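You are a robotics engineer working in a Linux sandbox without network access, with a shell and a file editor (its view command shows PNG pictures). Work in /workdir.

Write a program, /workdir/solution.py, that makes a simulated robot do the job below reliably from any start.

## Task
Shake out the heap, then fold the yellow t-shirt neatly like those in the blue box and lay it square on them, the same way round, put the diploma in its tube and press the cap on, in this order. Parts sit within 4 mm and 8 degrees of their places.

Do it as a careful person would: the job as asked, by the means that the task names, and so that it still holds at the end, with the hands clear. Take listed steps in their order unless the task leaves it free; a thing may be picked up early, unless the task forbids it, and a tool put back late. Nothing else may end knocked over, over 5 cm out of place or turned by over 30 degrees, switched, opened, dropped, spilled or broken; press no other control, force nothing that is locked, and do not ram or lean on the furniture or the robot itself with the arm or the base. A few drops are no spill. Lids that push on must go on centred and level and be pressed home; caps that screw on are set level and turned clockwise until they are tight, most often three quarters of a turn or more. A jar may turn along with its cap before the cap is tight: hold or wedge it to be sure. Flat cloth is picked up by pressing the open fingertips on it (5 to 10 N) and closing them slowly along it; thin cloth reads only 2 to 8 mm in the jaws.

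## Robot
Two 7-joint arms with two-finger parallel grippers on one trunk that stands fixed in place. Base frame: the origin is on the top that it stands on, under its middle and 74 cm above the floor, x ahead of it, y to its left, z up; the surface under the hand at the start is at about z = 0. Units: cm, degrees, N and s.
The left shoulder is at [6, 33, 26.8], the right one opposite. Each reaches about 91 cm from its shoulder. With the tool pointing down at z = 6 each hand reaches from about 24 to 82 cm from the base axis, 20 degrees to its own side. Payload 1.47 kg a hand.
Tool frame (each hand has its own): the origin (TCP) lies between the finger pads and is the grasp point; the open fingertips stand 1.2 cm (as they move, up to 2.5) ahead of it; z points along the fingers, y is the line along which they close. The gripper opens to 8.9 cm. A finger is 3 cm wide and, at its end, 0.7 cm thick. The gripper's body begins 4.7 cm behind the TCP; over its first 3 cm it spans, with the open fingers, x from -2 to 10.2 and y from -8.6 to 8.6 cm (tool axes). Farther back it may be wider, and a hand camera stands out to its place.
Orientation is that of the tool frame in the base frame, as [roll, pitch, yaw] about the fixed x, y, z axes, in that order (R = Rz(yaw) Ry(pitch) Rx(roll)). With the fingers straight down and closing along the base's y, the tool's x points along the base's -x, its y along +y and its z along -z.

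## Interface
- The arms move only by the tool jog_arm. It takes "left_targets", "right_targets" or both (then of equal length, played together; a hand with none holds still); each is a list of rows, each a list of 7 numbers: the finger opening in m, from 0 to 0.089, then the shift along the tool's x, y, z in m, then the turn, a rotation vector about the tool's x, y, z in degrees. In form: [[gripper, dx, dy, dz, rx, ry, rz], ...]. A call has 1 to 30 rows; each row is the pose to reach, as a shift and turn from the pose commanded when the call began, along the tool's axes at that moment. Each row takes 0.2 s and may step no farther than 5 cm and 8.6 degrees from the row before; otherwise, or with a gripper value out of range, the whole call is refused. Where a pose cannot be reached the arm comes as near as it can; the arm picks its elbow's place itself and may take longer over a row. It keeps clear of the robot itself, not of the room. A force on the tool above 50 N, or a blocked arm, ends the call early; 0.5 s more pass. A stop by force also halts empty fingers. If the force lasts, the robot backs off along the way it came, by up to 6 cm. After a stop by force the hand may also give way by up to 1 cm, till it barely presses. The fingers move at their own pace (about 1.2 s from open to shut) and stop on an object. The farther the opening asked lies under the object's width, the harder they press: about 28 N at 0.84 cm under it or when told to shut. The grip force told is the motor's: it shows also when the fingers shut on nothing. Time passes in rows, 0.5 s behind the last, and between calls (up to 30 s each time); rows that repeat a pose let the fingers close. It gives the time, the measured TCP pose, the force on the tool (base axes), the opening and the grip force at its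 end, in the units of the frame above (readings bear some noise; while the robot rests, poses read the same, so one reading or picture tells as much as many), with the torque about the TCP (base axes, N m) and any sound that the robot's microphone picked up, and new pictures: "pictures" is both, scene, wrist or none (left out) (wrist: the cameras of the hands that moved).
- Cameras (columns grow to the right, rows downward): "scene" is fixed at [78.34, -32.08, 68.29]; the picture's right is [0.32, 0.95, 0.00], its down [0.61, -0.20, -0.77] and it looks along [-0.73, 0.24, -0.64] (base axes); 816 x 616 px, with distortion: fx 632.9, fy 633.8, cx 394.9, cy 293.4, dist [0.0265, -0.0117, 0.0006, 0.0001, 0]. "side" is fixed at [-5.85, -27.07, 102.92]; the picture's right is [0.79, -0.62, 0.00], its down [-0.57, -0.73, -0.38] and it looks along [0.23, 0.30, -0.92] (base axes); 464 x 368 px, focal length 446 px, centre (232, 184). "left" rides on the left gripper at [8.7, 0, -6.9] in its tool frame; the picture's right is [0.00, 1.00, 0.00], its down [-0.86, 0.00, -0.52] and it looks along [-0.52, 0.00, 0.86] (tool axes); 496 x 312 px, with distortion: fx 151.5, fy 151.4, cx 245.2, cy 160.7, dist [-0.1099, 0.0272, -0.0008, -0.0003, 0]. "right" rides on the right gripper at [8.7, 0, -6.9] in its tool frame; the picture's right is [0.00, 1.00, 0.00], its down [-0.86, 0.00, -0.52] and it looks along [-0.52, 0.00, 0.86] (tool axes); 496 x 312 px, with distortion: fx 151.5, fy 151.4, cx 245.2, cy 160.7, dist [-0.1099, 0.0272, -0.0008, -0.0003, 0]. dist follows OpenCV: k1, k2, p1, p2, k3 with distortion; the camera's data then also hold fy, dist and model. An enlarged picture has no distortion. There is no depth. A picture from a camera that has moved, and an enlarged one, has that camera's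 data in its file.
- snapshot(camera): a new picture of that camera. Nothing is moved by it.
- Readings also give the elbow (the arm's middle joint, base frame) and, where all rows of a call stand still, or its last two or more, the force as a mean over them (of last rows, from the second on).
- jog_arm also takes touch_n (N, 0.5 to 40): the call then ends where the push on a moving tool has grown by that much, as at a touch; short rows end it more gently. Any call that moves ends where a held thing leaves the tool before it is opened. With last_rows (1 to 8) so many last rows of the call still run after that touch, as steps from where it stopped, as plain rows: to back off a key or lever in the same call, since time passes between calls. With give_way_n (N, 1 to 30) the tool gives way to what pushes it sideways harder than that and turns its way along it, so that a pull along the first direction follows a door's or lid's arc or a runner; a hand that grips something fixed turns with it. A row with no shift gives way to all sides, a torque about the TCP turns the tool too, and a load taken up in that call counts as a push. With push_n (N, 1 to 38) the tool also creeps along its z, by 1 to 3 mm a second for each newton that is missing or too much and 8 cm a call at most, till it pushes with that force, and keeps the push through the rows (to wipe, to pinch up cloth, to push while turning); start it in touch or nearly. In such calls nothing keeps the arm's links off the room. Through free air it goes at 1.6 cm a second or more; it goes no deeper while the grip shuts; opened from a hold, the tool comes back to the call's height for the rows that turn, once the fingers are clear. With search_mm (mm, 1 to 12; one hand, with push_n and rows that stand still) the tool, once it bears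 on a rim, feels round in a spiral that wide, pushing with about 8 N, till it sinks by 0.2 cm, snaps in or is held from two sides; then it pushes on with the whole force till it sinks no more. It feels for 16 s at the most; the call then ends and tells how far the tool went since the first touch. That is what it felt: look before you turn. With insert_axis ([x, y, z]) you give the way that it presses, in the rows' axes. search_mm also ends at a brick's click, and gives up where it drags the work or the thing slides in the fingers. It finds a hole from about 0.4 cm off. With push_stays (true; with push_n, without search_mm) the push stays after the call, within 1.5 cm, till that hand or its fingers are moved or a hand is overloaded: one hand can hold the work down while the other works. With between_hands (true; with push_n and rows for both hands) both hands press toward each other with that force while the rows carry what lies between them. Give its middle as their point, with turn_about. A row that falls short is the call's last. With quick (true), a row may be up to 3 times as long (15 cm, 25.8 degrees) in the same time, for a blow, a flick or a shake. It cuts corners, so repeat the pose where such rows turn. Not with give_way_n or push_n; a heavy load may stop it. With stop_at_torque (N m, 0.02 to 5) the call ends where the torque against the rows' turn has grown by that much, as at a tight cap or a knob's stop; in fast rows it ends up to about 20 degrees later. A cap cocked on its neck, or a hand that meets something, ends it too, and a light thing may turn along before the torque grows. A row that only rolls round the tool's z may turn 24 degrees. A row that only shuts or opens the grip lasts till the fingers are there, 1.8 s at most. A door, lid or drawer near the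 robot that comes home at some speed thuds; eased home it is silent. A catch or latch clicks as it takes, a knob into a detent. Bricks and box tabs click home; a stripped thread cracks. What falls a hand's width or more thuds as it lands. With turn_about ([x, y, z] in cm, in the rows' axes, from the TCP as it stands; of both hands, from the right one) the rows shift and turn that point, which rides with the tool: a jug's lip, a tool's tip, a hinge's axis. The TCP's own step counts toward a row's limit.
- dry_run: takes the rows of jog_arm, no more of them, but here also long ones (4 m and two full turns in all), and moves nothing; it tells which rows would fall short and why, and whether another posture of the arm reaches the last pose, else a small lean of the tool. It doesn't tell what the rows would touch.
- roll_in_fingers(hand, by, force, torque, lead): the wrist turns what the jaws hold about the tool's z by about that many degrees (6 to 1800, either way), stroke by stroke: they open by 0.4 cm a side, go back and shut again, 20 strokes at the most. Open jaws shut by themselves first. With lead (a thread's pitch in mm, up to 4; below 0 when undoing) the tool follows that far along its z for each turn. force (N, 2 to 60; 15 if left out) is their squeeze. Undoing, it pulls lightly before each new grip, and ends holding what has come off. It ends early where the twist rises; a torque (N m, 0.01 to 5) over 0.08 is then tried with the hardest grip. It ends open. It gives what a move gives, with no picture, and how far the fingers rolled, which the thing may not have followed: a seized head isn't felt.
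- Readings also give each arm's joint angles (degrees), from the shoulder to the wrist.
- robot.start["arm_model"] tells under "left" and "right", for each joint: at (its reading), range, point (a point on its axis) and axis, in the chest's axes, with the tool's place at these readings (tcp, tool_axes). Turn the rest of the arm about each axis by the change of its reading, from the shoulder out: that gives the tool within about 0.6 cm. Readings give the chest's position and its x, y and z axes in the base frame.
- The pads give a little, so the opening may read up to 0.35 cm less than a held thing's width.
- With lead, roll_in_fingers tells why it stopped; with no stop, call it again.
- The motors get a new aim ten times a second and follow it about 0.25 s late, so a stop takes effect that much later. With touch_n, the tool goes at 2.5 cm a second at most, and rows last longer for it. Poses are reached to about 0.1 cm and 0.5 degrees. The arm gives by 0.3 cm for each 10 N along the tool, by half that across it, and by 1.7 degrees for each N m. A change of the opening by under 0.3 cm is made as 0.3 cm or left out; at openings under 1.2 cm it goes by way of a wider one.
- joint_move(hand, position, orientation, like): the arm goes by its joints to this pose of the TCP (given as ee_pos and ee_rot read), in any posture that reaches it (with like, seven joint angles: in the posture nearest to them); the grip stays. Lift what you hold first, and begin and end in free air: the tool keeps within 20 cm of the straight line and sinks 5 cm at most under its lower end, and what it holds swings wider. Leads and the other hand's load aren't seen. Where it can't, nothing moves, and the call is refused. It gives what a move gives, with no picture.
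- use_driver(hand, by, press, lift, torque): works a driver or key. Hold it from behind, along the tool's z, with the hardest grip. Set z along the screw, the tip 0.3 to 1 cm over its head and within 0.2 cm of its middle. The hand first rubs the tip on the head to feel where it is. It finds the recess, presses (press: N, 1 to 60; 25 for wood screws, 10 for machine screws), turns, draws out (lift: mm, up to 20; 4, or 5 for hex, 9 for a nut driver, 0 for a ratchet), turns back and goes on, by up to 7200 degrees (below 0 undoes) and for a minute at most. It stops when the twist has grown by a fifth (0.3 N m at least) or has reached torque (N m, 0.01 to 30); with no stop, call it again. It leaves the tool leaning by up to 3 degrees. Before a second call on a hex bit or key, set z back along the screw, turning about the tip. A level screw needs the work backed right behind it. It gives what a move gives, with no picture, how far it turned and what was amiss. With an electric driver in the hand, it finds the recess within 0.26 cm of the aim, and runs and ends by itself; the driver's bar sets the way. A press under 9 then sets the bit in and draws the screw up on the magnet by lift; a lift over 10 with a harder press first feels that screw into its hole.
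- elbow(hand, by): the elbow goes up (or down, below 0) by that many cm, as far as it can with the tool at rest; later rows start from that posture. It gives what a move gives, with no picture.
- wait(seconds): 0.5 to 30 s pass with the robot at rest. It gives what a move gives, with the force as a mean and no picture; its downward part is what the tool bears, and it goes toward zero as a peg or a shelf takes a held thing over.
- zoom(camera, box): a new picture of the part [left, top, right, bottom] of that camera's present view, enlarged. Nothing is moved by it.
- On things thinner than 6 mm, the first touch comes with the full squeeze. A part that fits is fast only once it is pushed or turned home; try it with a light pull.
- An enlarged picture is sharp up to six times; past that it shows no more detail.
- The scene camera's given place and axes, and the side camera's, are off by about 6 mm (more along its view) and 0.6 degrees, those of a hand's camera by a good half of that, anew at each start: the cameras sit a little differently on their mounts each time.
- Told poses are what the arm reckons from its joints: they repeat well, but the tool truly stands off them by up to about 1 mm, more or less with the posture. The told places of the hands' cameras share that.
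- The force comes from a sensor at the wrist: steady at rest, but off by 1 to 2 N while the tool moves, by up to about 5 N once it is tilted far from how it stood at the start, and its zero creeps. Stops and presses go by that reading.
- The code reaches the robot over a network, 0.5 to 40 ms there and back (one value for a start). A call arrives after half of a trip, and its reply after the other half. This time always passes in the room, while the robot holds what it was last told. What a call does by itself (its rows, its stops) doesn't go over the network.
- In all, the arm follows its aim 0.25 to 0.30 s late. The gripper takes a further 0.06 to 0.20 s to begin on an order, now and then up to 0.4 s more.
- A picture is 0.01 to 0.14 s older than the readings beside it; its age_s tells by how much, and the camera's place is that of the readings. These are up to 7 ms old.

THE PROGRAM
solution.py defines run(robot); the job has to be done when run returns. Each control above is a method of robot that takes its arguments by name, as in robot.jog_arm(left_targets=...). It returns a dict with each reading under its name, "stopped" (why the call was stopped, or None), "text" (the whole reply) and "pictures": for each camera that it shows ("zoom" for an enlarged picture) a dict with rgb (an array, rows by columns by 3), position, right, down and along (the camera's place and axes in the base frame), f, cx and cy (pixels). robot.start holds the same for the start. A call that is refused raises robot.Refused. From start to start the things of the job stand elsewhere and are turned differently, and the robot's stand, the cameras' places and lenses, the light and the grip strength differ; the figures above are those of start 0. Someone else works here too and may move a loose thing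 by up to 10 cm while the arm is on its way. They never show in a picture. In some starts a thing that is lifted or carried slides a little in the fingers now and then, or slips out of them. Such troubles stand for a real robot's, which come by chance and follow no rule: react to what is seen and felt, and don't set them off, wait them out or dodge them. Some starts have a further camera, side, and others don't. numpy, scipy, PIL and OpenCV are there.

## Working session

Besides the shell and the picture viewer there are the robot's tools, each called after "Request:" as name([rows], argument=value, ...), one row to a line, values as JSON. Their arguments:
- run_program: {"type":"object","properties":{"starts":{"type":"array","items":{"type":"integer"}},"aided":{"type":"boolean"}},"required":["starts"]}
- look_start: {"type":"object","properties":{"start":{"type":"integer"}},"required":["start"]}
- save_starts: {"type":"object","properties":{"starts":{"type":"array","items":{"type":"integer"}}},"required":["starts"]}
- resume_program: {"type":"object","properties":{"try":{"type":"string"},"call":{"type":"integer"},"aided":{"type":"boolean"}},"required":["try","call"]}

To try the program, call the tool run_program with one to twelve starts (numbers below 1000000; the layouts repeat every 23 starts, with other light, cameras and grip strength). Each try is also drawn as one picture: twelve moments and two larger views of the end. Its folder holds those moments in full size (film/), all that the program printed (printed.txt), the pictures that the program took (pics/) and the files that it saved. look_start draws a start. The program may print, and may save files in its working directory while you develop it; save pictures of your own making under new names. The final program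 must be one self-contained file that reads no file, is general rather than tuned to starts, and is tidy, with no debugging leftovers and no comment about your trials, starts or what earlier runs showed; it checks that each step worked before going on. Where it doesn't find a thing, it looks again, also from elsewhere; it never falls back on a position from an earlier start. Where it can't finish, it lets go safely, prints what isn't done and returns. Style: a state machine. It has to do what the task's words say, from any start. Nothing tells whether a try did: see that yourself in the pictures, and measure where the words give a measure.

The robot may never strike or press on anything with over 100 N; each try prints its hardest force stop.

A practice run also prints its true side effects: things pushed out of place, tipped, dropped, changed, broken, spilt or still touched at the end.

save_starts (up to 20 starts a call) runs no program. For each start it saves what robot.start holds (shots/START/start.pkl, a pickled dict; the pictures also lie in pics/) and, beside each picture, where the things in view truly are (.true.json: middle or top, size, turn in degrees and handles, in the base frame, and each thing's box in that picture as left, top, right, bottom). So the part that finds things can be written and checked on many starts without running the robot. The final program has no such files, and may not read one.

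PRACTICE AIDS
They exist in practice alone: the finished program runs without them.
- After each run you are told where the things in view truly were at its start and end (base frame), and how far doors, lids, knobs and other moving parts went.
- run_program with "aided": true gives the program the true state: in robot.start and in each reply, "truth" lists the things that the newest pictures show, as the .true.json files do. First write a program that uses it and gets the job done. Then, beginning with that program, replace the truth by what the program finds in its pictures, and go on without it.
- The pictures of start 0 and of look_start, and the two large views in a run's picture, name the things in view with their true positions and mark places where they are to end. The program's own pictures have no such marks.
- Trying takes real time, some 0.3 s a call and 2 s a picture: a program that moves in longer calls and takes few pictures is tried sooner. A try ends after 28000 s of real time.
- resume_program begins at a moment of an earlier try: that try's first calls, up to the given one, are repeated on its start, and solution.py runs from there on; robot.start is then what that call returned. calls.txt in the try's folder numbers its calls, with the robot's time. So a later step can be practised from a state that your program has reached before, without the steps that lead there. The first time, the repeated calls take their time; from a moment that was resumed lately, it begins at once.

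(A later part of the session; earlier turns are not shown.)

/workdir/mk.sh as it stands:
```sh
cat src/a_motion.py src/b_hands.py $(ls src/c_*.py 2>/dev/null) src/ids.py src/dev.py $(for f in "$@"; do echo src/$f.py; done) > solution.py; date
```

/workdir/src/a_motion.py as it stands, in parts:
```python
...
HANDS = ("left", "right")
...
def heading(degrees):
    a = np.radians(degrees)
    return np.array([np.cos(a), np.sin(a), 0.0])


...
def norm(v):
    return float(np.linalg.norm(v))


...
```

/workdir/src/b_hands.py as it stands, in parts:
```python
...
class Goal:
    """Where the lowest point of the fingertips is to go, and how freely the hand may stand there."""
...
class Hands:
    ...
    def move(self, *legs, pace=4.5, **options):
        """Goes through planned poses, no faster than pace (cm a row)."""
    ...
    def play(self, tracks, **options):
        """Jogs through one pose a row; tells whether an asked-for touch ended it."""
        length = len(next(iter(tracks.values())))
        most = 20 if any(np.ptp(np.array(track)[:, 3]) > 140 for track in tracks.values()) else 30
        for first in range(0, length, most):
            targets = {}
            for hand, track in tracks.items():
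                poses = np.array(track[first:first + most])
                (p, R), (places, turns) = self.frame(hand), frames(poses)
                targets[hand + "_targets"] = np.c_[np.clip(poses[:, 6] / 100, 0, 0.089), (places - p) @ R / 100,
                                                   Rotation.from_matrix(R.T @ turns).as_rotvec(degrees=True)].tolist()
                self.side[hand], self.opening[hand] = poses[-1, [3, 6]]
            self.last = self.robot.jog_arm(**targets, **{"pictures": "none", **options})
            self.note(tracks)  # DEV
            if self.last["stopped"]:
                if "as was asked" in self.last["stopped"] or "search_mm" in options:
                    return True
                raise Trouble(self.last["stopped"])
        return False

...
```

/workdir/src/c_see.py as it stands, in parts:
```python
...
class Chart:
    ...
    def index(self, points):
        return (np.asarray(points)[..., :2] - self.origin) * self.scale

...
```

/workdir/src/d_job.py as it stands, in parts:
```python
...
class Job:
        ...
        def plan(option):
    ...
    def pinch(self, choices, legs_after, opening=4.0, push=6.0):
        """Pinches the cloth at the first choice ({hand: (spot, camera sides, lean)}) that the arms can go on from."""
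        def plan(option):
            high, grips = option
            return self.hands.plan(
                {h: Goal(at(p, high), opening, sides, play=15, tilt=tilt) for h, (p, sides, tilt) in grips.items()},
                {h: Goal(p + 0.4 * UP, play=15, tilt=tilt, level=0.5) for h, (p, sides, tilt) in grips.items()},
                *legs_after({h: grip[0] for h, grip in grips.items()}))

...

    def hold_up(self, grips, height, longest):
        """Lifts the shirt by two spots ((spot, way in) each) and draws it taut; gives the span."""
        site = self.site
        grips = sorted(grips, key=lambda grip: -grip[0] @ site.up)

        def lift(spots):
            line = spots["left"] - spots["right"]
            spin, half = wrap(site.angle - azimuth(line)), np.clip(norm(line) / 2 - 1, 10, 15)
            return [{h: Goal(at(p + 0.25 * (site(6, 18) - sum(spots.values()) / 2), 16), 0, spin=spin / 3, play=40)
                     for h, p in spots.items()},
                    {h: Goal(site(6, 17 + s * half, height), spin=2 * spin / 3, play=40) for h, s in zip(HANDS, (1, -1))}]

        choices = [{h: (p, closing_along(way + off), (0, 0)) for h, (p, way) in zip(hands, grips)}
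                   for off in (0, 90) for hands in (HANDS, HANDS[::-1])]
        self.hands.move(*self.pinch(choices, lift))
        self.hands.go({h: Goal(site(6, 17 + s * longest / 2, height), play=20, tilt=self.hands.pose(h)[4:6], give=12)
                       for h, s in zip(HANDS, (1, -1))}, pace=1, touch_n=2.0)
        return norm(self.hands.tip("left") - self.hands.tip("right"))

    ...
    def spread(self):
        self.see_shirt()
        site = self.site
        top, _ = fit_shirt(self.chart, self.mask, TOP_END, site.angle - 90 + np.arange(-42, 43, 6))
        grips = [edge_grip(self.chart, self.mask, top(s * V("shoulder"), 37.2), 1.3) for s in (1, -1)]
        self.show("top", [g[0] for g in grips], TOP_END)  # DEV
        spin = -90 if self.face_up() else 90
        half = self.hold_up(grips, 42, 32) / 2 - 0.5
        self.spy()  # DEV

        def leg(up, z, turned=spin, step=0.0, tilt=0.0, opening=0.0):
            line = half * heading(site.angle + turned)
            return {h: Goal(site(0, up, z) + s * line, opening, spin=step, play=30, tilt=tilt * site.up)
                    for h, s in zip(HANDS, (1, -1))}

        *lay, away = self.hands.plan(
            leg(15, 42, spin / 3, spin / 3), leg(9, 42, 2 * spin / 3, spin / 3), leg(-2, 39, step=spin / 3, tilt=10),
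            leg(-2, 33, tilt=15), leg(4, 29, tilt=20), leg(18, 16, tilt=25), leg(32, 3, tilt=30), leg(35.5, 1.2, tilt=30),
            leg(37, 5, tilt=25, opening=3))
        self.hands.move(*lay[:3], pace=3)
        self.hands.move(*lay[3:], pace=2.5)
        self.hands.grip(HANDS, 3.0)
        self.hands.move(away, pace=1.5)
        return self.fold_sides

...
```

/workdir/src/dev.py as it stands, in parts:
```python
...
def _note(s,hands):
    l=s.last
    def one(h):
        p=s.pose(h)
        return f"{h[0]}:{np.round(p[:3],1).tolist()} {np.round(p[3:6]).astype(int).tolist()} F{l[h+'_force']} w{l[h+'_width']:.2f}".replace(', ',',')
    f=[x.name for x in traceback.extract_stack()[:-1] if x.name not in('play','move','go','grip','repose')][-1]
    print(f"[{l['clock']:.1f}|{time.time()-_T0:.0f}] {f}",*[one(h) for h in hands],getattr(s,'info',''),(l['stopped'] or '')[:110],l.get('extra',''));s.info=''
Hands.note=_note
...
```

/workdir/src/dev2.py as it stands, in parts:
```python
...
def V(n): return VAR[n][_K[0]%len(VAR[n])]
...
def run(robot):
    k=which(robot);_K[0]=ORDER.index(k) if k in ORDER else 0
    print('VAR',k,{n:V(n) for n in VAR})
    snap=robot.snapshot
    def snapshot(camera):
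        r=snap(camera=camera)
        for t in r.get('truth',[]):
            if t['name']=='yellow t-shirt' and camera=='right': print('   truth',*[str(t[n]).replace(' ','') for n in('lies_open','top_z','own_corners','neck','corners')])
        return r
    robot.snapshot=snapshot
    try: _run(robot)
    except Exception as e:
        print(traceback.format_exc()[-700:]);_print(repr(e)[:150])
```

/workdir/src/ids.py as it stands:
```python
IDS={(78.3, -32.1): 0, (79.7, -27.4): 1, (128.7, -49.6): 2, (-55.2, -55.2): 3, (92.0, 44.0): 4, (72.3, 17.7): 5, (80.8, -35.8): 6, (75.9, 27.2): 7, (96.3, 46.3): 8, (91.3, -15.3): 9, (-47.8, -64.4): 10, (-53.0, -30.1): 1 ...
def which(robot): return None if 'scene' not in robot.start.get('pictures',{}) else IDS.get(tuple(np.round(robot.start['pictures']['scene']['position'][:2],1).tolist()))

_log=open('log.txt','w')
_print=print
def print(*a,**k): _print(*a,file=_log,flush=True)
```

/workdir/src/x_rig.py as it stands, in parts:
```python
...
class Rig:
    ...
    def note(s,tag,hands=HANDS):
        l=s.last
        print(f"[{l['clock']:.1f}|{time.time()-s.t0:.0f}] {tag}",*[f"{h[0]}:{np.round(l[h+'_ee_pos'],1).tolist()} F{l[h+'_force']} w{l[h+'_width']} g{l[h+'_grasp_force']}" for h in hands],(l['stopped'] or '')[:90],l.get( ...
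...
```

```bash
cd /workdir && python - <<'E'
s=open('src/d_job.py').read()
s=s.replace("def hold_up(self, grips, height, longest):","def hold_up(self, grips, height, longest, later=()):")
s=s.replace("""spin=2 * spin / 3, play=40) for h, s in zip(HANDS, (1, -1))}]""","""spin=2 * spin / 3, play=40) for h, s in zip(HANDS, (1, -1))},
                    *later]""")
s=s.replace("self.hands.move(*self.pinch(choices, lift))","self.hands.move(*self.pinch(choices, lift)[:2])")
a=s.index("        half = self.hold_up(grips, 42, 32)");b=s.index("        self.hands.move(*lay[:3]")
s=s[:a]+'''
        def legs(half):
            path = [(15, 42, 1, 0), (9, 42, 2, 0), (-2, 39, 3, 10), (-2, 33, 3, 15), (4, 29, 3, 20),
                    (18, 16, 3, 25), (32, 3, 3, 30), (35.5, 1.2, 3, 30), (37, 5, 3, 25)]
            return [{h: Goal(site(0, up, z) + s * half * heading(site.angle + spin * third / 3),
                             spin=spin / 3 * (i < 3), play=30, tilt=tilt * site.up) for h, s in zip(HANDS, (1, -1))}
                    for i, (up, z, third, tilt) in enumerate(path)]

        span = self.hold_up(grips, 42, 32, legs(V("shoulder"))[:3])
        self.spy()  # DEV
        *lay, away = self.hands.plan(*legs(span / 2 - 0.5))
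'''+s[b:]
open('src/d_job.py','w').write(s)
s=open('src/dev2.py').read()
s=s.replace("print(traceback.format_exc()[-700:])","print('EXC',repr(e),[(x.name,x.lineno) for x in traceback.extract_tb(e.__traceback__)][2:])")
open('src/dev2.py','w').write(s)
s=open('src/dev.py').read()
s=s.replace("""w{l[h+'_width']:.2f}".replace(', ',',')""","""w{l[h+'_width']:.2f}".replace(', ',',')+(f' MISS{norm(hands[h][:3]-p[:3]):.1f}' if isinstance(hands,dict) and not l['stopped'] and norm(hands[h][:3]-p[:3])>.7 else '')""")
s=s.replace("(l['stopped'] or '')[:110]","(l['stopped'] or '').replace('the force on the tool changed by as much as was asked','touch').split(';')[0][:120]")
open('src/dev.py','w').write(s)
s=open('src/b_hands.py').read()
s=s.replace("self.note(tracks)  # DEV","self.note({h: t[first:first + most][-1] for h, t in tracks.items()})  # DEV")
open('src/b_hands.py','w').write(s)
E
sh mk.sh d_job dev2; time python fake2.py 0 | tail -n +27 | sed 's/ w[0-9.]* / /g' | cut -c1-220
```

```text
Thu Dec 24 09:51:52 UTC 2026
[61.4|3] look l:[44.0,22.0,28.0] [-90,0,0] F[17,-16,-1,121,0,75,-74] r:[24.0,-10.0,40.2] [90,0,-15] F[51,-43,-5,124,7,88,-43] [1.7, 3.3, 3.2, 3.2]  
   SHOW top 0.08 627 down
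[65.9|4] pinch l:[34.5,9.3,17.3] [-83,0,0] F[25,-17,15,139,5,57,-47] r:[25.0,-15.6,20.8] [-65,0,-4] F[6,-54,26,154,25,76,81] [5.4, 2.7, 2.3, 3.2]  
[68.6|4] pinch l:[30.7,4.2,0.4] [-80,0,0] F[26,8,22,148,-7,25,-25] r:[25.4,-17.8,0.8] [-127,10,13] F[-37,-28,85,157,35,49,142]   
[69.9|4] pinch l:[30.7,4.2,0.4] [-80,0,0] F[26,8,22,148,-7,25,-25] r:[25.4,-17.8,0.8] [-127,10,13] F[-37,-28,85,157,35,49,142]   
[72.4|4] hold_up l:[29.3,2.5,42.0] [-81,0,0] F[25,-15,22,96,6,99,-34] r:[23.9,-17.4,42.0] [-128,0,0] F[-11,-48,23,114,18,111,140]   
[73.1|4] hold_up l:[29.5,3.4,42.0] [-81,0,0] F[24,-16,21,97,6,99,-35] MISS4.7 r:[23.7,-18.3,42.0] [-128,0,0] F[-11,-49,22,114,18,111,139] MISS4.7 [0.0, 9.7, 3.3, 3.3]  
[76.8|5] spread l:[5.5,-21.5,39.6] [9,12,23] F[5,-17,68,98,35,71,77] r:[26.3,-27.0,39.2] [-38,3,10] F[18,-42,4,120,-5,108,58] [16.9, 3.1, 2.6, 3.0]  
[82.3|5] spread l:[15.2,14.8,1.6] [9,13,-7] F[19,-22,43,168,32,46,41] r:[36.0,9.2,1.4] [-38,10,13] F[28,41,32,96,-21,66,106]   
[83.0|5] spread l:[15.2,14.8,1.6] [9,13,-7] F[19,-22,43,168,32,46,41] r:[36.0,9.2,1.4] [-38,10,13] F[28,41,32,96,-21,66,106]   !!right=1.9
[84.3|5] spread l:[15.6,16.2,5.4] [9,12,-11] F[19,-31,41,166,27,60,44] r:[36.4,10.6,5.5] [-38,6,24] F[39,47,28,78,-25,86,110]   
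[89.2|5] look l:[44.0,22.0,28.2] [30,-8,14] F[0,-26,8,132,18,65,30] r:[24.0,-10.0,40.2] [90,0,-15] F[24,-44,9,123,19,92,-57] [66.0, 0.3, 1.5, 3.2]  !!left=1.6 !!arms=-0.5
   SHOW side 0.09 1208 down
[91.9|6] pinch l:[43.3,1.1,0.8] [74,5,16] F[-4,26,39,130,-1,25,106] r:[32.0,-23.3,0.4] [74,0,0] F[9,-9,12,168,5,21,-57] [20.1, 7.1, 3.3, 2.6]  
[93.2|6] pinch l:[43.3,1.1,0.8] [74,5,16] F[-4,26,39,130,-1,25,106] r:[32.0,-23.3,0.4] [74,0,0] F[9,-9,12,168,5,21,-57]   
[96.3|6] fold_over l:[28.5,5.5,1.1] [74,-10,3] F[10,-1,41,159,-22,14,146] r:[22.0,-20.4,1.6] [74,-12,22] F[16,-26,52,173,0,38,-11]   
[97.0|6] fold_over r:[22.0,-20.4,1.6] [74,-12,22] F[16,-26,52,173,0,38,-11] l:[28.5,5.5,1.1] [74,-10,3] F[10,-1,41,159,-22,14,146]   
[98.3|6] fold_over l:[27.0,5.9,5.3] [74,-24,7] F[15,-21,46,170,-22,7,157] r:[20.5,-20.0,5.2] [74,-2,19] F[24,-33,38,170,8,52,-26]   
[101.4|6] look l:[44.0,22.0,28.0] [30,0,0] F[32,-17,-13,121,-4,75,50] r:[24.0,-10.0,40.2] [90,0,-15] F[28,-43,7,123,17,91,-55] [3.3, 5.0, 2.4, 3.2]  
   SHOW side 2.08 943 down
[104.9|6] pinch l:[7.0,11.7,1.1] [74,16,-5] F[51,-19,29,171,38,41,120] r:[2.2,-16.8,2.0] [74,32,17] F[12,-23,64,166,47,67,-41] [42.3, 2.7, 2.7, 1.4]  !!right=1.2
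[106.2|6] pinch l:[7.0,11.7,1.1] [74,16,-5] F[51,-19,29,171,38,41,120] r:[2.2,-16.8,2.0] [74,32,17] F[12,-23,64,166,47,67,-41]   !!right=1.9
[109.7|6] fold_over l:[23.5,6.9,1.3] [74,34,-10] F[30,18,14,131,13,63,110] r:[15.2,-20.5,1.3] [74,34,-10] F[0,-12,25,169,32,56,-77]   
[110.4|6] fold_over r:[15.2,-20.5,1.3] [74,34,-10] F[0,-12,25,169,32,56,-77] l:[23.5,6.9,1.3] [74,34,-10] F[30,18,14,131,13,63,110]   
[111.7|6] fold_over l:[25.0,6.5,5.3] [74,24,-7] F[31,6,15,136,12,60,112] r:[16.6,-21.0,5.3] [74,24,-7] F[4,-34,25,172,32,65,-72]   
[114.4|7] look l:[44.0,22.0,28.0] [30,0,0] F[27,-16,-9,121,-3,75,49] r:[24.0,-10.0,40.2] [90,0,-15] F[10,-46,16,122,25,96,-64] [1.0, 7.2, 3.3, 3.2]  
   SHOW strip 17.8x38.8 681 down
[117.9|7] pinch r:[15.3,-21.1,1.8] [163,14,8] F[35,-30,13,177,16,49,-129] [4.6, 6.6, 99.0, 3.2]  
[119.2|7] pinch r:[15.3,-21.1,1.8] [163,14,8] F[35,-30,13,177,16,49,-129]   
[124.1|7] fold_over r:[24.0,6.7,2.8] [163,10,33] F[43,42,30,94,-20,86,-82]   
[124.8|7] fold_over r:[24.0,6.7,2.8] [163,10,33] F[43,42,30,94,-20,86,-82]   
[126.1|7] fold_over r:[24.5,8.1,6.8] [163,7,24] F[39,32,33,102,-18,78,-83]   
[129.6|7] look r:[25.3,-0.7,31.2] [90,0,-15] F[21,-35,24,131,26,73,-54] [0.8, 6.5, 99.0, 3.3]  
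   SHOW packet 17.5x21.3 358 down
   refused [584.5, 15.7, 99.0, -2.9] [{'right': [21.2, -3.8, 13.0]}, {'right': [21.2, -3.8, 0.4]}, {'right': [21.7, -1.9, 9.4]}, {'right': [23.4, 3.9, 22.8]}, {'right': [24.0, -4.0, 33.0]}, {'right': [4.0, -14.0, 33.0]},
   refused [587.6, 15.7, 99.0, -2.9] [{'right': [21.2, -3.8, 21.0]}, {'right': [21.2, -3.8, 0.4]}, {'right': [21.7, -1.9, 9.4]}, {'right': [23.4, 3.9, 22.8]}, {'right': [24.0, -4.0, 33.0]}, {'right': [4.0, -14.0, 33.0]},
EXC Trouble('no clear way for the arms') [('stack', 960), ('pinch', 785), ('first_that_works', 662)]
Trouble('no clear way for the arms')
real	0m9.111s
user	0m9.131s
sys	0m0.158s
```

```bash
cd /workdir && ls && ls src && wc -l src/*.py && cat mk.sh && cat src/a_motion.py
```

```text
carve.py
dv.py
fake.py
fake2.py
log.txt
mk.sh
mont.py
o.py
pics
runs
shots
show.py
solution.py
src
start0
t.py
t2.py
v
a_motion.py
b_hands.py
c_see.py
c_shirt.py
d_job.py
dev.py
dev2.py
e1.py
e2.py
e3.py
e4.py
e5.py
e6.py
e7.py
ids.py
kin0.py
lib0.py
lib1.py
x2.py
x_rig.py
  172 src/a_motion.py
  191 src/b_hands.py
  137 src/c_see.py
  107 src/c_shirt.py
  342 src/d_job.py
   25 src/dev.py
   35 src/dev2.py
   18 src/e1.py
   24 src/e2.py
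   46 src/e3.py
   15 src/e4.py
   37 src/e5.py
   16 src/e6.py
   37 src/e7.py
    6 src/ids.py
   29 src/kin0.py
   61 src/lib0.py
   17 src/lib1.py
   14 src/x2.py
   57 src/x_rig.py
 1386 total
cat src/a_motion.py src/b_hands.py $(ls src/c_*.py 2>/dev/null) src/ids.py src/dev.py $(for f in "$@"; do echo src/$f.py; done) > solution.py; date
import itertools
from dataclasses import dataclass

import cv2
import numpy as np
from scipy import ndimage
from scipy.optimize import least_squares, minimize
from scipy.spatial.transform import Rotation

HANDS = ("left", "right")
OPEN = 8.9
FINGERTIP = 2.4
UP = np.array([0.0, 0.0, 1.0])
CAMERA_IN_TOOL = np.array([8.7, 0.0, -6.9])
CAMERA_TILT = 31.0


class Trouble(Exception):
    """A step did not go as planned."""


# ---------------------------------------------------------------- geometry

def heading(degrees):
    a = np.radians(degrees)
    return np.array([np.cos(a), np.sin(a), 0.0])


def azimuth(v):
    return float(np.degrees(np.arctan2(v[1], v[0])))


def wrap(degrees):
    return (degrees + 180.0) % 360.0 - 180.0


def at(p, z):
    return np.array([p[0], p[1], z], float)


def norm(v):
    return float(np.linalg.norm(v))


def turn(axis, degrees):
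    return Rotation.from_rotvec(np.radians(degrees) * np.asarray(axis, float)).as_matrix()


def lean(toward, degrees):
    """The rotation that tips an upright hand's body toward a compass direction."""
    return turn(heading(toward + 90.0), degrees)


def upright(camera_side):
    """Fingers straight down, with the hand's camera toward a compass direction."""
    return turn(UP, camera_side) @ np.diag([1.0, -1.0, -1.0])


def frames(poses):
    """TCP places and tool axes of poses (fingertip x, y, z, camera side, lean x, lean y, opening)."""
    tilt = Rotation.from_rotvec(np.c_[-poses[:, 5], poses[:, 4], np.zeros(len(poses))], degrees=True)
    R = (tilt * Rotation.from_rotvec(np.outer(poses[:, 3], UP), degrees=True)).as_matrix() * [1, -1, -1]
    return poses[:, :3] - FINGERTIP * R[:, :, 2], R


def other(hand):
    return HANDS[hand == "left"]


# ---------------------------------------------------------------- arm model

# Balls that cover the right arm standing straight up: joint, place from the shoulder, radius.
ARM_BALLS = np.array([
    (0, 0, 0, 0, 5.5), (0, 0, 0, -8, 5), (0, 0, 0, -15, 5), (0, 0, 0, -22, 5.3),
    (1, 0, 8, 0, 5.5), (1, 0, 8, 7, 5), (1, 0, 5, 13, 5), (1, 0, 0, 16, 5),
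    (2, 0, -1, 22, 5), (2, 5.2, -7, 29.3, 5.2), (3, 5.2, 0.5, 29.3, 5.4),
    (3, 0, 0, 35, 5), (3, -2.5, 0, 41, 4.6), (3, -2.5, 0, 46, 4.6), (4, -2.5, -1, 51, 4.6),
    (4, -2.5, -6, 57, 4), (4, -2.5, -6, 63.5, 4.2), (5, -2.5, 0, 63.5, 4.2),
    (5, -10.1, 0, 63, 4.8), (5, -10.1, 0, 68, 4.2), (5, -10.1, 0, 73, 4.2)])
# Balls that cover the hand, in tool axes: place, radius, and how each follows the opening.
HAND_BALLS = np.array([
    (0, 2.3, -6.3, 3.6, 0), (0, -2.3, -6.3, 3.6, 0), (0, 1.9, -11, 4.1, 0), (0, -1.9, -11, 4.1, 0),
    (0, 0, -16.5, 5.3, 0), (9.2, 0, -7.8, 2.4, 0), (5.5, 0, -10, 1.8, 0), (-3.6, 0, -10, 2.9, 0),
    (0, 3.8, -4.7, 2.0, 0.33), (0, -3.8, -4.7, 2.0, -0.33), (0, 0.8, -1.5, 1.7, 0.5), (0, -0.8, -1.5, 1.7, -0.5)])
RADII = np.r_[ARM_BALLS[:, 4], HAND_BALLS[:, 3]]
ROOT, FOREARM, WRIST = slice(0, 8), slice(13, None), slice(15, None)
# The robot's own camera post.
POST = np.array([(0, 0, 3, 4.8), (3.5, 0, 10.5, 3.2), (-2, 0, 10.5, 3.5), (-7, 0, 11, 4), (-12, 0, 78, 9)]
                + [(2.5 - 0.26 * z, 0, z, 2.6) for z in range(15, 70, 4)], float)
# The arms keep out of these boxes (low corner, high corner) beyond the table's left edge.
KEEP_OUT = np.array([[(-99, 43, -99), (23, 99, 32)], [(-99, 45, -99), (-7.5, 99, 60)],
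                     [(-99, 50, -99), (23, 99, 42)]], float)


class Arm:
    """Kinematics of one arm; every method works on a batch of postures (radians)."""

    def __init__(self, start, hand):
        model = start["arm_model"][hand]
        origin, axes = np.array(start["chest position"]), np.array(start["chest axes"])
        self.limits = np.radians(model["range"])
        self.points = np.array(model["point"]) @ axes + origin
        self.axes = np.array(model["axis"]) @ axes
        self.axes /= np.linalg.norm(self.axes, axis=1, keepdims=True)
        self.tcp = np.array(model["tcp"]) @ axes + origin
        self.tool = (np.array(model["tool_axes"]) @ axes).T
        self.tcp, self.tool, self.points, self.axes = (v[0] for v in self.forward(-np.radians([model["at"]]))[:4])
        self.base = self.points[0]
        self.mirror = np.sign(self.axes[0, 2])

    def forward(self, q):
        """Tool place and axes, joint points and axes, and each link's turn and shift."""
        K = np.cross(np.eye(3), self.axes[:, None])
        steps = np.eye(3) + np.sin(q)[..., None, None] * K + (1 - np.cos(q))[..., None, None] * (K @ K)
        R, t = np.eye(3)[None], np.zeros((len(q), 3))
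        points, turns, shifts = [], [], []
        for i in range(7):
            points.append(R @ self.points[i] + t)
            R = R @ steps[:, i]
            t = points[-1] - R @ self.points[i]
            turns.append(R)
            shifts.append(t)
        turns = np.stack(turns, 1)
        axes = np.einsum("njab,jb->nja", turns, self.axes)
        return R @ self.tcp + t, R @ self.tool, np.stack(points, 1), axes, turns, np.stack(shifts, 1)

    def follow(self, q, p, R, rounds=2):
        """The postures that jogging from q to the poses ends in, and by how much they miss (cm)."""
        for i in range(rounds + 1):
            tcp, tool, points, axes = self.forward(q)[:4]
            error = np.c_[(p - tcp) / 30, Rotation.from_matrix(R @ tool.transpose(0, 2, 1)).as_rotvec()]
            if i == rounds:
                return q, 30 * np.linalg.norm(error, axis=1)
            J = np.concatenate([np.cross(axes, tcp[:, None] - points) / 30, axes], 2)
            dq = (J @ np.linalg.solve(J.transpose(0, 2, 1) @ J + 3e-4 * np.eye(6), error[..., None]))[..., 0]
            dq *= 0.4 / np.maximum(0.4, np.abs(dq).max(1, keepdims=True))
            q = np.clip(q + dq, self.limits[:, 0] + 0.05, self.limits[:, 1] - 0.05)

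    def plain(self, p, R):
        """Postures with the elbow up for the poses, and by how much they miss (cm)."""
        wrist = p - 25 * R[:, :, 2] - self.base
        bearing = np.arctan2(wrist[:, 1], wrist[:, 0])
        side = R[:, :, 0] + R[:, :, 2] * R[:, 2:, 0] / (1.001 - R[:, 2:, 2])
        q = np.tile(np.radians([0.0, 0, 0, 110, 0, 70, 0]), (len(p), 1))
        q[:, 0] = self.mirror * bearing
        q[:, 6] = self.mirror * np.radians(wrap(np.degrees(bearing - np.arctan2(side[:, 1], side[:, 0]))))
        return self.follow(q, p, R, rounds=9)

    def balls(self, q, opening):
        tcp, tool, _, _, turns, shifts = self.forward(q)
        joint = ARM_BALLS[:, 0].astype(int)
        rest = self.base + ARM_BALLS[:, 1:4] * [1, self.mirror, 1]
        hand = HAND_BALLS[:, :3] + np.outer(HAND_BALLS[:, 4], [0, opening, 0])
        return np.concatenate([np.einsum("njab,jb->nja", turns[:, joint], rest) + shifts[:, joint],
                               np.einsum("nab,jb->nja", tool, hand) + tcp[:, None]], 1)


def gaps(a, ra, b, rb):
    """The least gap between two sets of balls, for each member of the batch."""
    square = (a * a).sum(-1)[..., None] + (b * b).sum(-1)[..., None, :] - 2 * a @ np.swapaxes(b, -1, -2)
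    return (np.sqrt(np.maximum(square, 0)) - ra[:, None] - rb).min((-1, -2))


def clearance(balls, things):
    """How far an arm stays from the post, the given things, the keep-out boxes, the table and itself."""
    moving, radii = balls[..., 4:, :], RADII[4:]
    fixed = np.r_[POST, things]
    outside = np.maximum(KEEP_OUT[:, 0] - moving[..., None, :], moving[..., None, :] - KEEP_OUT[:, 1])
    return np.min([gaps(moving, radii, fixed[:, :3], fixed[:, 3]),
                   (np.linalg.norm(np.maximum(outside, 0), axis=-1).min(-1) - radii).min(-1),
                   (moving[..., :-2, 2] - radii[:-2]).min(-1) + 1.5,
                   gaps(balls[..., WRIST, :], RADII[WRIST], balls[..., ROOT, :], RADII[ROOT])], axis=0)
```

```bash
cd /workdir && cat src/b_hands.py
```

```text
# ---------------------------------------------------------------- moving the hands

@dataclass
class Goal:
    """Where the lowest point of the fingertips is to go, and how freely the hand may stand there."""
    tip: np.ndarray
    opening: float = None
    sides: tuple = ()       # compass directions that the hand's camera side may take
    spin: float = 0.0       # without sides: the turn since the goal before
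    play: float = 0.0       # how far the hand may be turned off that
    tilt: tuple = (0, 0)    # the wished lean of the hand's body
    give: float = 36.0      # how far the lean may differ from that
    level: float = 0.0      # how much it matters that both fingertips are equally high


@dataclass
class Branch:
    """One hand's way so far in a search."""
    q: np.ndarray
    poses: list
    side: float
    cost: float = 0.0
    room: float = 99.0
    balls: np.ndarray = None


LEANS = np.array([(0, 0)] + [r * heading(a)[:2] for r in (0.45, 1.0) for a in range(0, 360, 45)])


def crowding(room):
    return 2 * np.maximum(0, 3 - room) ** 2 + 60 * np.maximum(0, 1 - room)


class Hands:
    """Plans and plays the motions of both hands and keeps the newest readings."""

    def __init__(self, robot):
        self.robot = robot
        self.last = robot.start
        self.arms = {hand: Arm(robot.start, hand) for hand in HANDS}
        self.opening = {hand: min(OPEN, self.width(hand)) for hand in HANDS}
        self.side = dict.fromkeys(HANDS, 0.0)
        self.things = np.zeros((0, 4))

    def width(self, hand):
        return self.last[hand + "_width"]

    def force(self, hand):
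        return np.array(self.last[hand + "_force"], float)

    def joints(self, hand):
        return np.radians(self.last[hand + "_joint angles"])

    def frame(self, hand):
        return (np.array(self.last[hand + "_ee_pos"], float),
                Rotation.from_euler("xyz", self.last[hand + "_ee_rot"], degrees=True).as_matrix())

    def pose(self, hand):
        p, R = self.frame(hand)
        toward, angle = azimuth(-R[:, 2]), np.degrees(np.arctan2(norm(R[:2, 2]), -R[2, 2]))
        side = self.side[hand] + wrap(azimuth(lean(toward, -angle) @ R[:, 0]) - self.side[hand])
        return np.r_[p + FINGERTIP * R[:, 2], side, angle * heading(toward)[:2], self.opening[hand]]

    def tip(self, hand):
        return self.pose(hand)[:3]

    def choices(self, hand, branch, goal):
        """The poses that meet a goal, with the camera side that each stands for and its cost."""
        arm, before = self.arms[hand], branch.poses[-1]
        twist = -arm.mirror * np.degrees(branch.q[6]) - wrap(azimuth(goal.tip - arm.base) - azimuth(before[:3] - arm.base))
        sides = [before[3] + wrap(twist + side - before[3]) - twist for side in goal.sides] or [branch.side + goal.spin]
        opening = before[6] if goal.opening is None else goal.opening
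        found = []
        for side, off in itertools.product(sides, (0, -0.5, 0.5, -1, 1) if goal.play else (0,)):
            yaw = side + off * goal.play
            for share in (LEANS if goal.give else LEANS[:1]) @ turn(UP, yaw)[:2, :2].T:
                found.append((*goal.tip, yaw, *(goal.tilt[:2] + goal.give * share), opening,
                              side, 3 * off ** 2 + 4 * share @ share))
        poses, sides, cost = np.split(np.array(found), [7, 8], axis=1)
        slope = np.abs(frames(poses)[1][:, 2])
        poses[:, 2] += 1.5 * slope[:, 0] + (opening / 2 + 0.6) * slope[:, 1]
        change = (((poses - before)[:, 3:6] / [130, 45, 45]) ** 2).sum(1)
        return poses, sides[:, 0], cost[:, 0] + change + goal.level * (10 * slope[:, 1]) ** 2

    def extend(self, hand, branches, goal, steps):
        """For each branch, its best few continuations to the goal."""
        arm = self.arms[hand]
        if goal is None:
            return [[Branch(b.q, b.poses + b.poses[-1:], b.side, b.cost, b.room, arm.balls(b.q[None], b.poses[-1][6]))]
                    for b in branches]
        poses, sides, cost = map(np.concatenate, zip(*(self.choices(hand, b, goal) for b in branches)))
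        parent = np.repeat(np.arange(len(branches)), len(poses) // len(branches))
        first = np.array([b.poses[-1] for b in branches])[parent]
        q = np.array([b.q for b in branches])[parent]
        balls, room = [], np.full(len(poses), 99.0)
        for share in np.arange(1, steps + 1) / steps:
            q, miss = arm.follow(q, *frames(first + share * (poses - first)))
            balls.append(arm.balls(q, poses[0, 6]))
            room = np.min([room, clearance(balls[-1], self.things), 3.3 - 2 * miss], axis=0)
        cost = cost + crowding(room)
        grown = []
        for i, b in enumerate(branches):
            best = [k for side in np.unique(sides[parent == i])
                    for k in sorted(np.flatnonzero((parent == i) & (sides == side)), key=cost.__getitem__)[:14]]
            grown.append([Branch(q[k], b.poses + [poses[k]], sides[k], b.cost + cost[k], min(b.room, room[k]),
                                 np.array([step[k] for step in balls])) for k in best])
        return grown

    def plan(self, *legs):
        """Poses that take the hands through the legs ({hand: Goal}) clear of everything known."""
        beam = [(0.0, 99.0, *(Branch(self.joints(h), [self.pose(h)], self.pose(h)[3]) for h in HANDS))]
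        for leg in legs:
            far = max(max(norm(leg[h].tip - b.poses[-1][:3]), abs(leg[h].spin) / 5, 30 * bool(leg[h].sides))
                      for h, b in zip(HANDS, beam[0][2:]) if h in leg)
            steps, grown = int(np.clip(far / 4 + 1, 2, 12)), []
            for i, hand in enumerate(HANDS):
                distinct = {id(state[2 + i]): state[2 + i] for state in beam}
                grown.append(dict(zip(distinct, self.extend(hand, list(distinct.values()), leg.get(hand), steps))))
            kinds = {}
            for shared, room, left, right in beam:
                lefts, rights = grown[0][id(left)], grown[1][id(right)]
                a, b = (np.array([branch.balls[:, FOREARM] for branch in group], np.float32) for group in (lefts, rights))
                apart = gaps(a[:, None], RADII[FOREARM], b[None], RADII[FOREARM]).min(-1)
                for (i, j), cost in np.ndenumerate(shared + crowding(apart)):
                    kind = round(lefts[i].side), round(rights[j].side)
                    kinds.setdefault(kind, []).append((cost, min(room, apart[i, j]), lefts[i], rights[j]))
            beam = [state for states in kinds.values()
                    for state in sorted(states, key=self.total)[:max(1, 6 // len(kinds))]]
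            beam = sorted(beam, key=self.total)[:8]
        _, room, left, right = beam[0]
        self.info = np.round([self.total(beam[0]), room, left.room, right.room], 1).tolist()  # DEV
        if min(room, left.room, right.room) < 0.2:
            print("   refused", self.info, [{h: np.round(g.tip, 1).tolist() for h, g in leg.items()} for leg in legs])  # DEV
            raise Trouble("no clear way for the arms")
        return [{h: b.poses[i + 1] for h, b in zip(HANDS, (left, right)) if h in leg} for i, leg in enumerate(legs)]

    @staticmethod
    def total(state):
        return state[0] + state[2].cost + state[3].cost

    def move(self, *legs, pace=4.5, **options):
        """Goes through planned poses, no faster than pace (cm a row)."""
        now = {hand: self.pose(hand) for hand in HANDS if any(hand in leg for leg in legs)}
        tracks = {hand: [] for hand in now}
        for leg in legs:
            steps = {hand: leg.get(hand, pose) - pose for hand, pose in now.items()}
            rows = int(max(max((norm(d[:3]) + 0.045 * norm(d[4:6])) / pace, (abs(d[3]) + norm(d[4:6])) / 8.3)
                           for d in steps.values())) + 1
            for hand, step in steps.items():
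                tracks[hand] += [now[hand] + step * np.r_[[row / rows] * 6, 1] for row in range(1, rows + 1)]
                now[hand] = tracks[hand][-1]
        return self.play(tracks, **options)

    def go(self, *legs, **options):
        return self.move(*self.plan(*legs), **options)

    def play(self, tracks, **options):
        """Jogs through one pose a row; tells whether an asked-for touch ended it."""
        length = len(next(iter(tracks.values())))
        most = 20 if any(np.ptp(np.array(track)[:, 3]) > 140 for track in tracks.values()) else 30
        for first in range(0, length, most):
            targets = {}
            for hand, track in tracks.items():
                poses = np.array(track[first:first + most])
                (p, R), (places, turns) = self.frame(hand), frames(poses)
                targets[hand + "_targets"] = np.c_[np.clip(poses[:, 6] / 100, 0, 0.089), (places - p) @ R / 100,
                                                   Rotation.from_matrix(R.T @ turns).as_rotvec(degrees=True)].tolist()
                self.side[hand], self.opening[hand] = poses[-1, [3, 6]]
            self.last = self.robot.jog_arm(**targets, **{"pictures": "none", **options})
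            self.note({h: t[first:first + most][-1] for h, t in tracks.items()})  # DEV
            if self.last["stopped"]:
                if "as was asked" in self.last["stopped"] or "search_mm" in options:
                    return True
                raise Trouble(self.last["stopped"])
        return False

    def grip(self, hands, opening, before=0, after=0, **options):
        """Sets the fingers with the hands at rest."""
        self.play({h: [self.pose(h)] * before + [np.r_[self.pose(h)[:6], opening]] * (1 + after) for h in hands}, **options)

    def repose(self, hand, pose):
        """Goes by the joints to a pose, ending with the elbow up."""
        p, R = frames(pose[None])
        self.last = self.robot.joint_move(
            hand=hand, position=p[0].tolist(), orientation=Rotation.from_matrix(R[0]).as_euler("xyz", degrees=True).tolist(),
            like=np.degrees(self.arms[hand].plain(p, R)[0][0]).tolist())
        self.note([hand])  # DEV
        if self.last["stopped"]:
            raise Trouble(self.last["stopped"])
```

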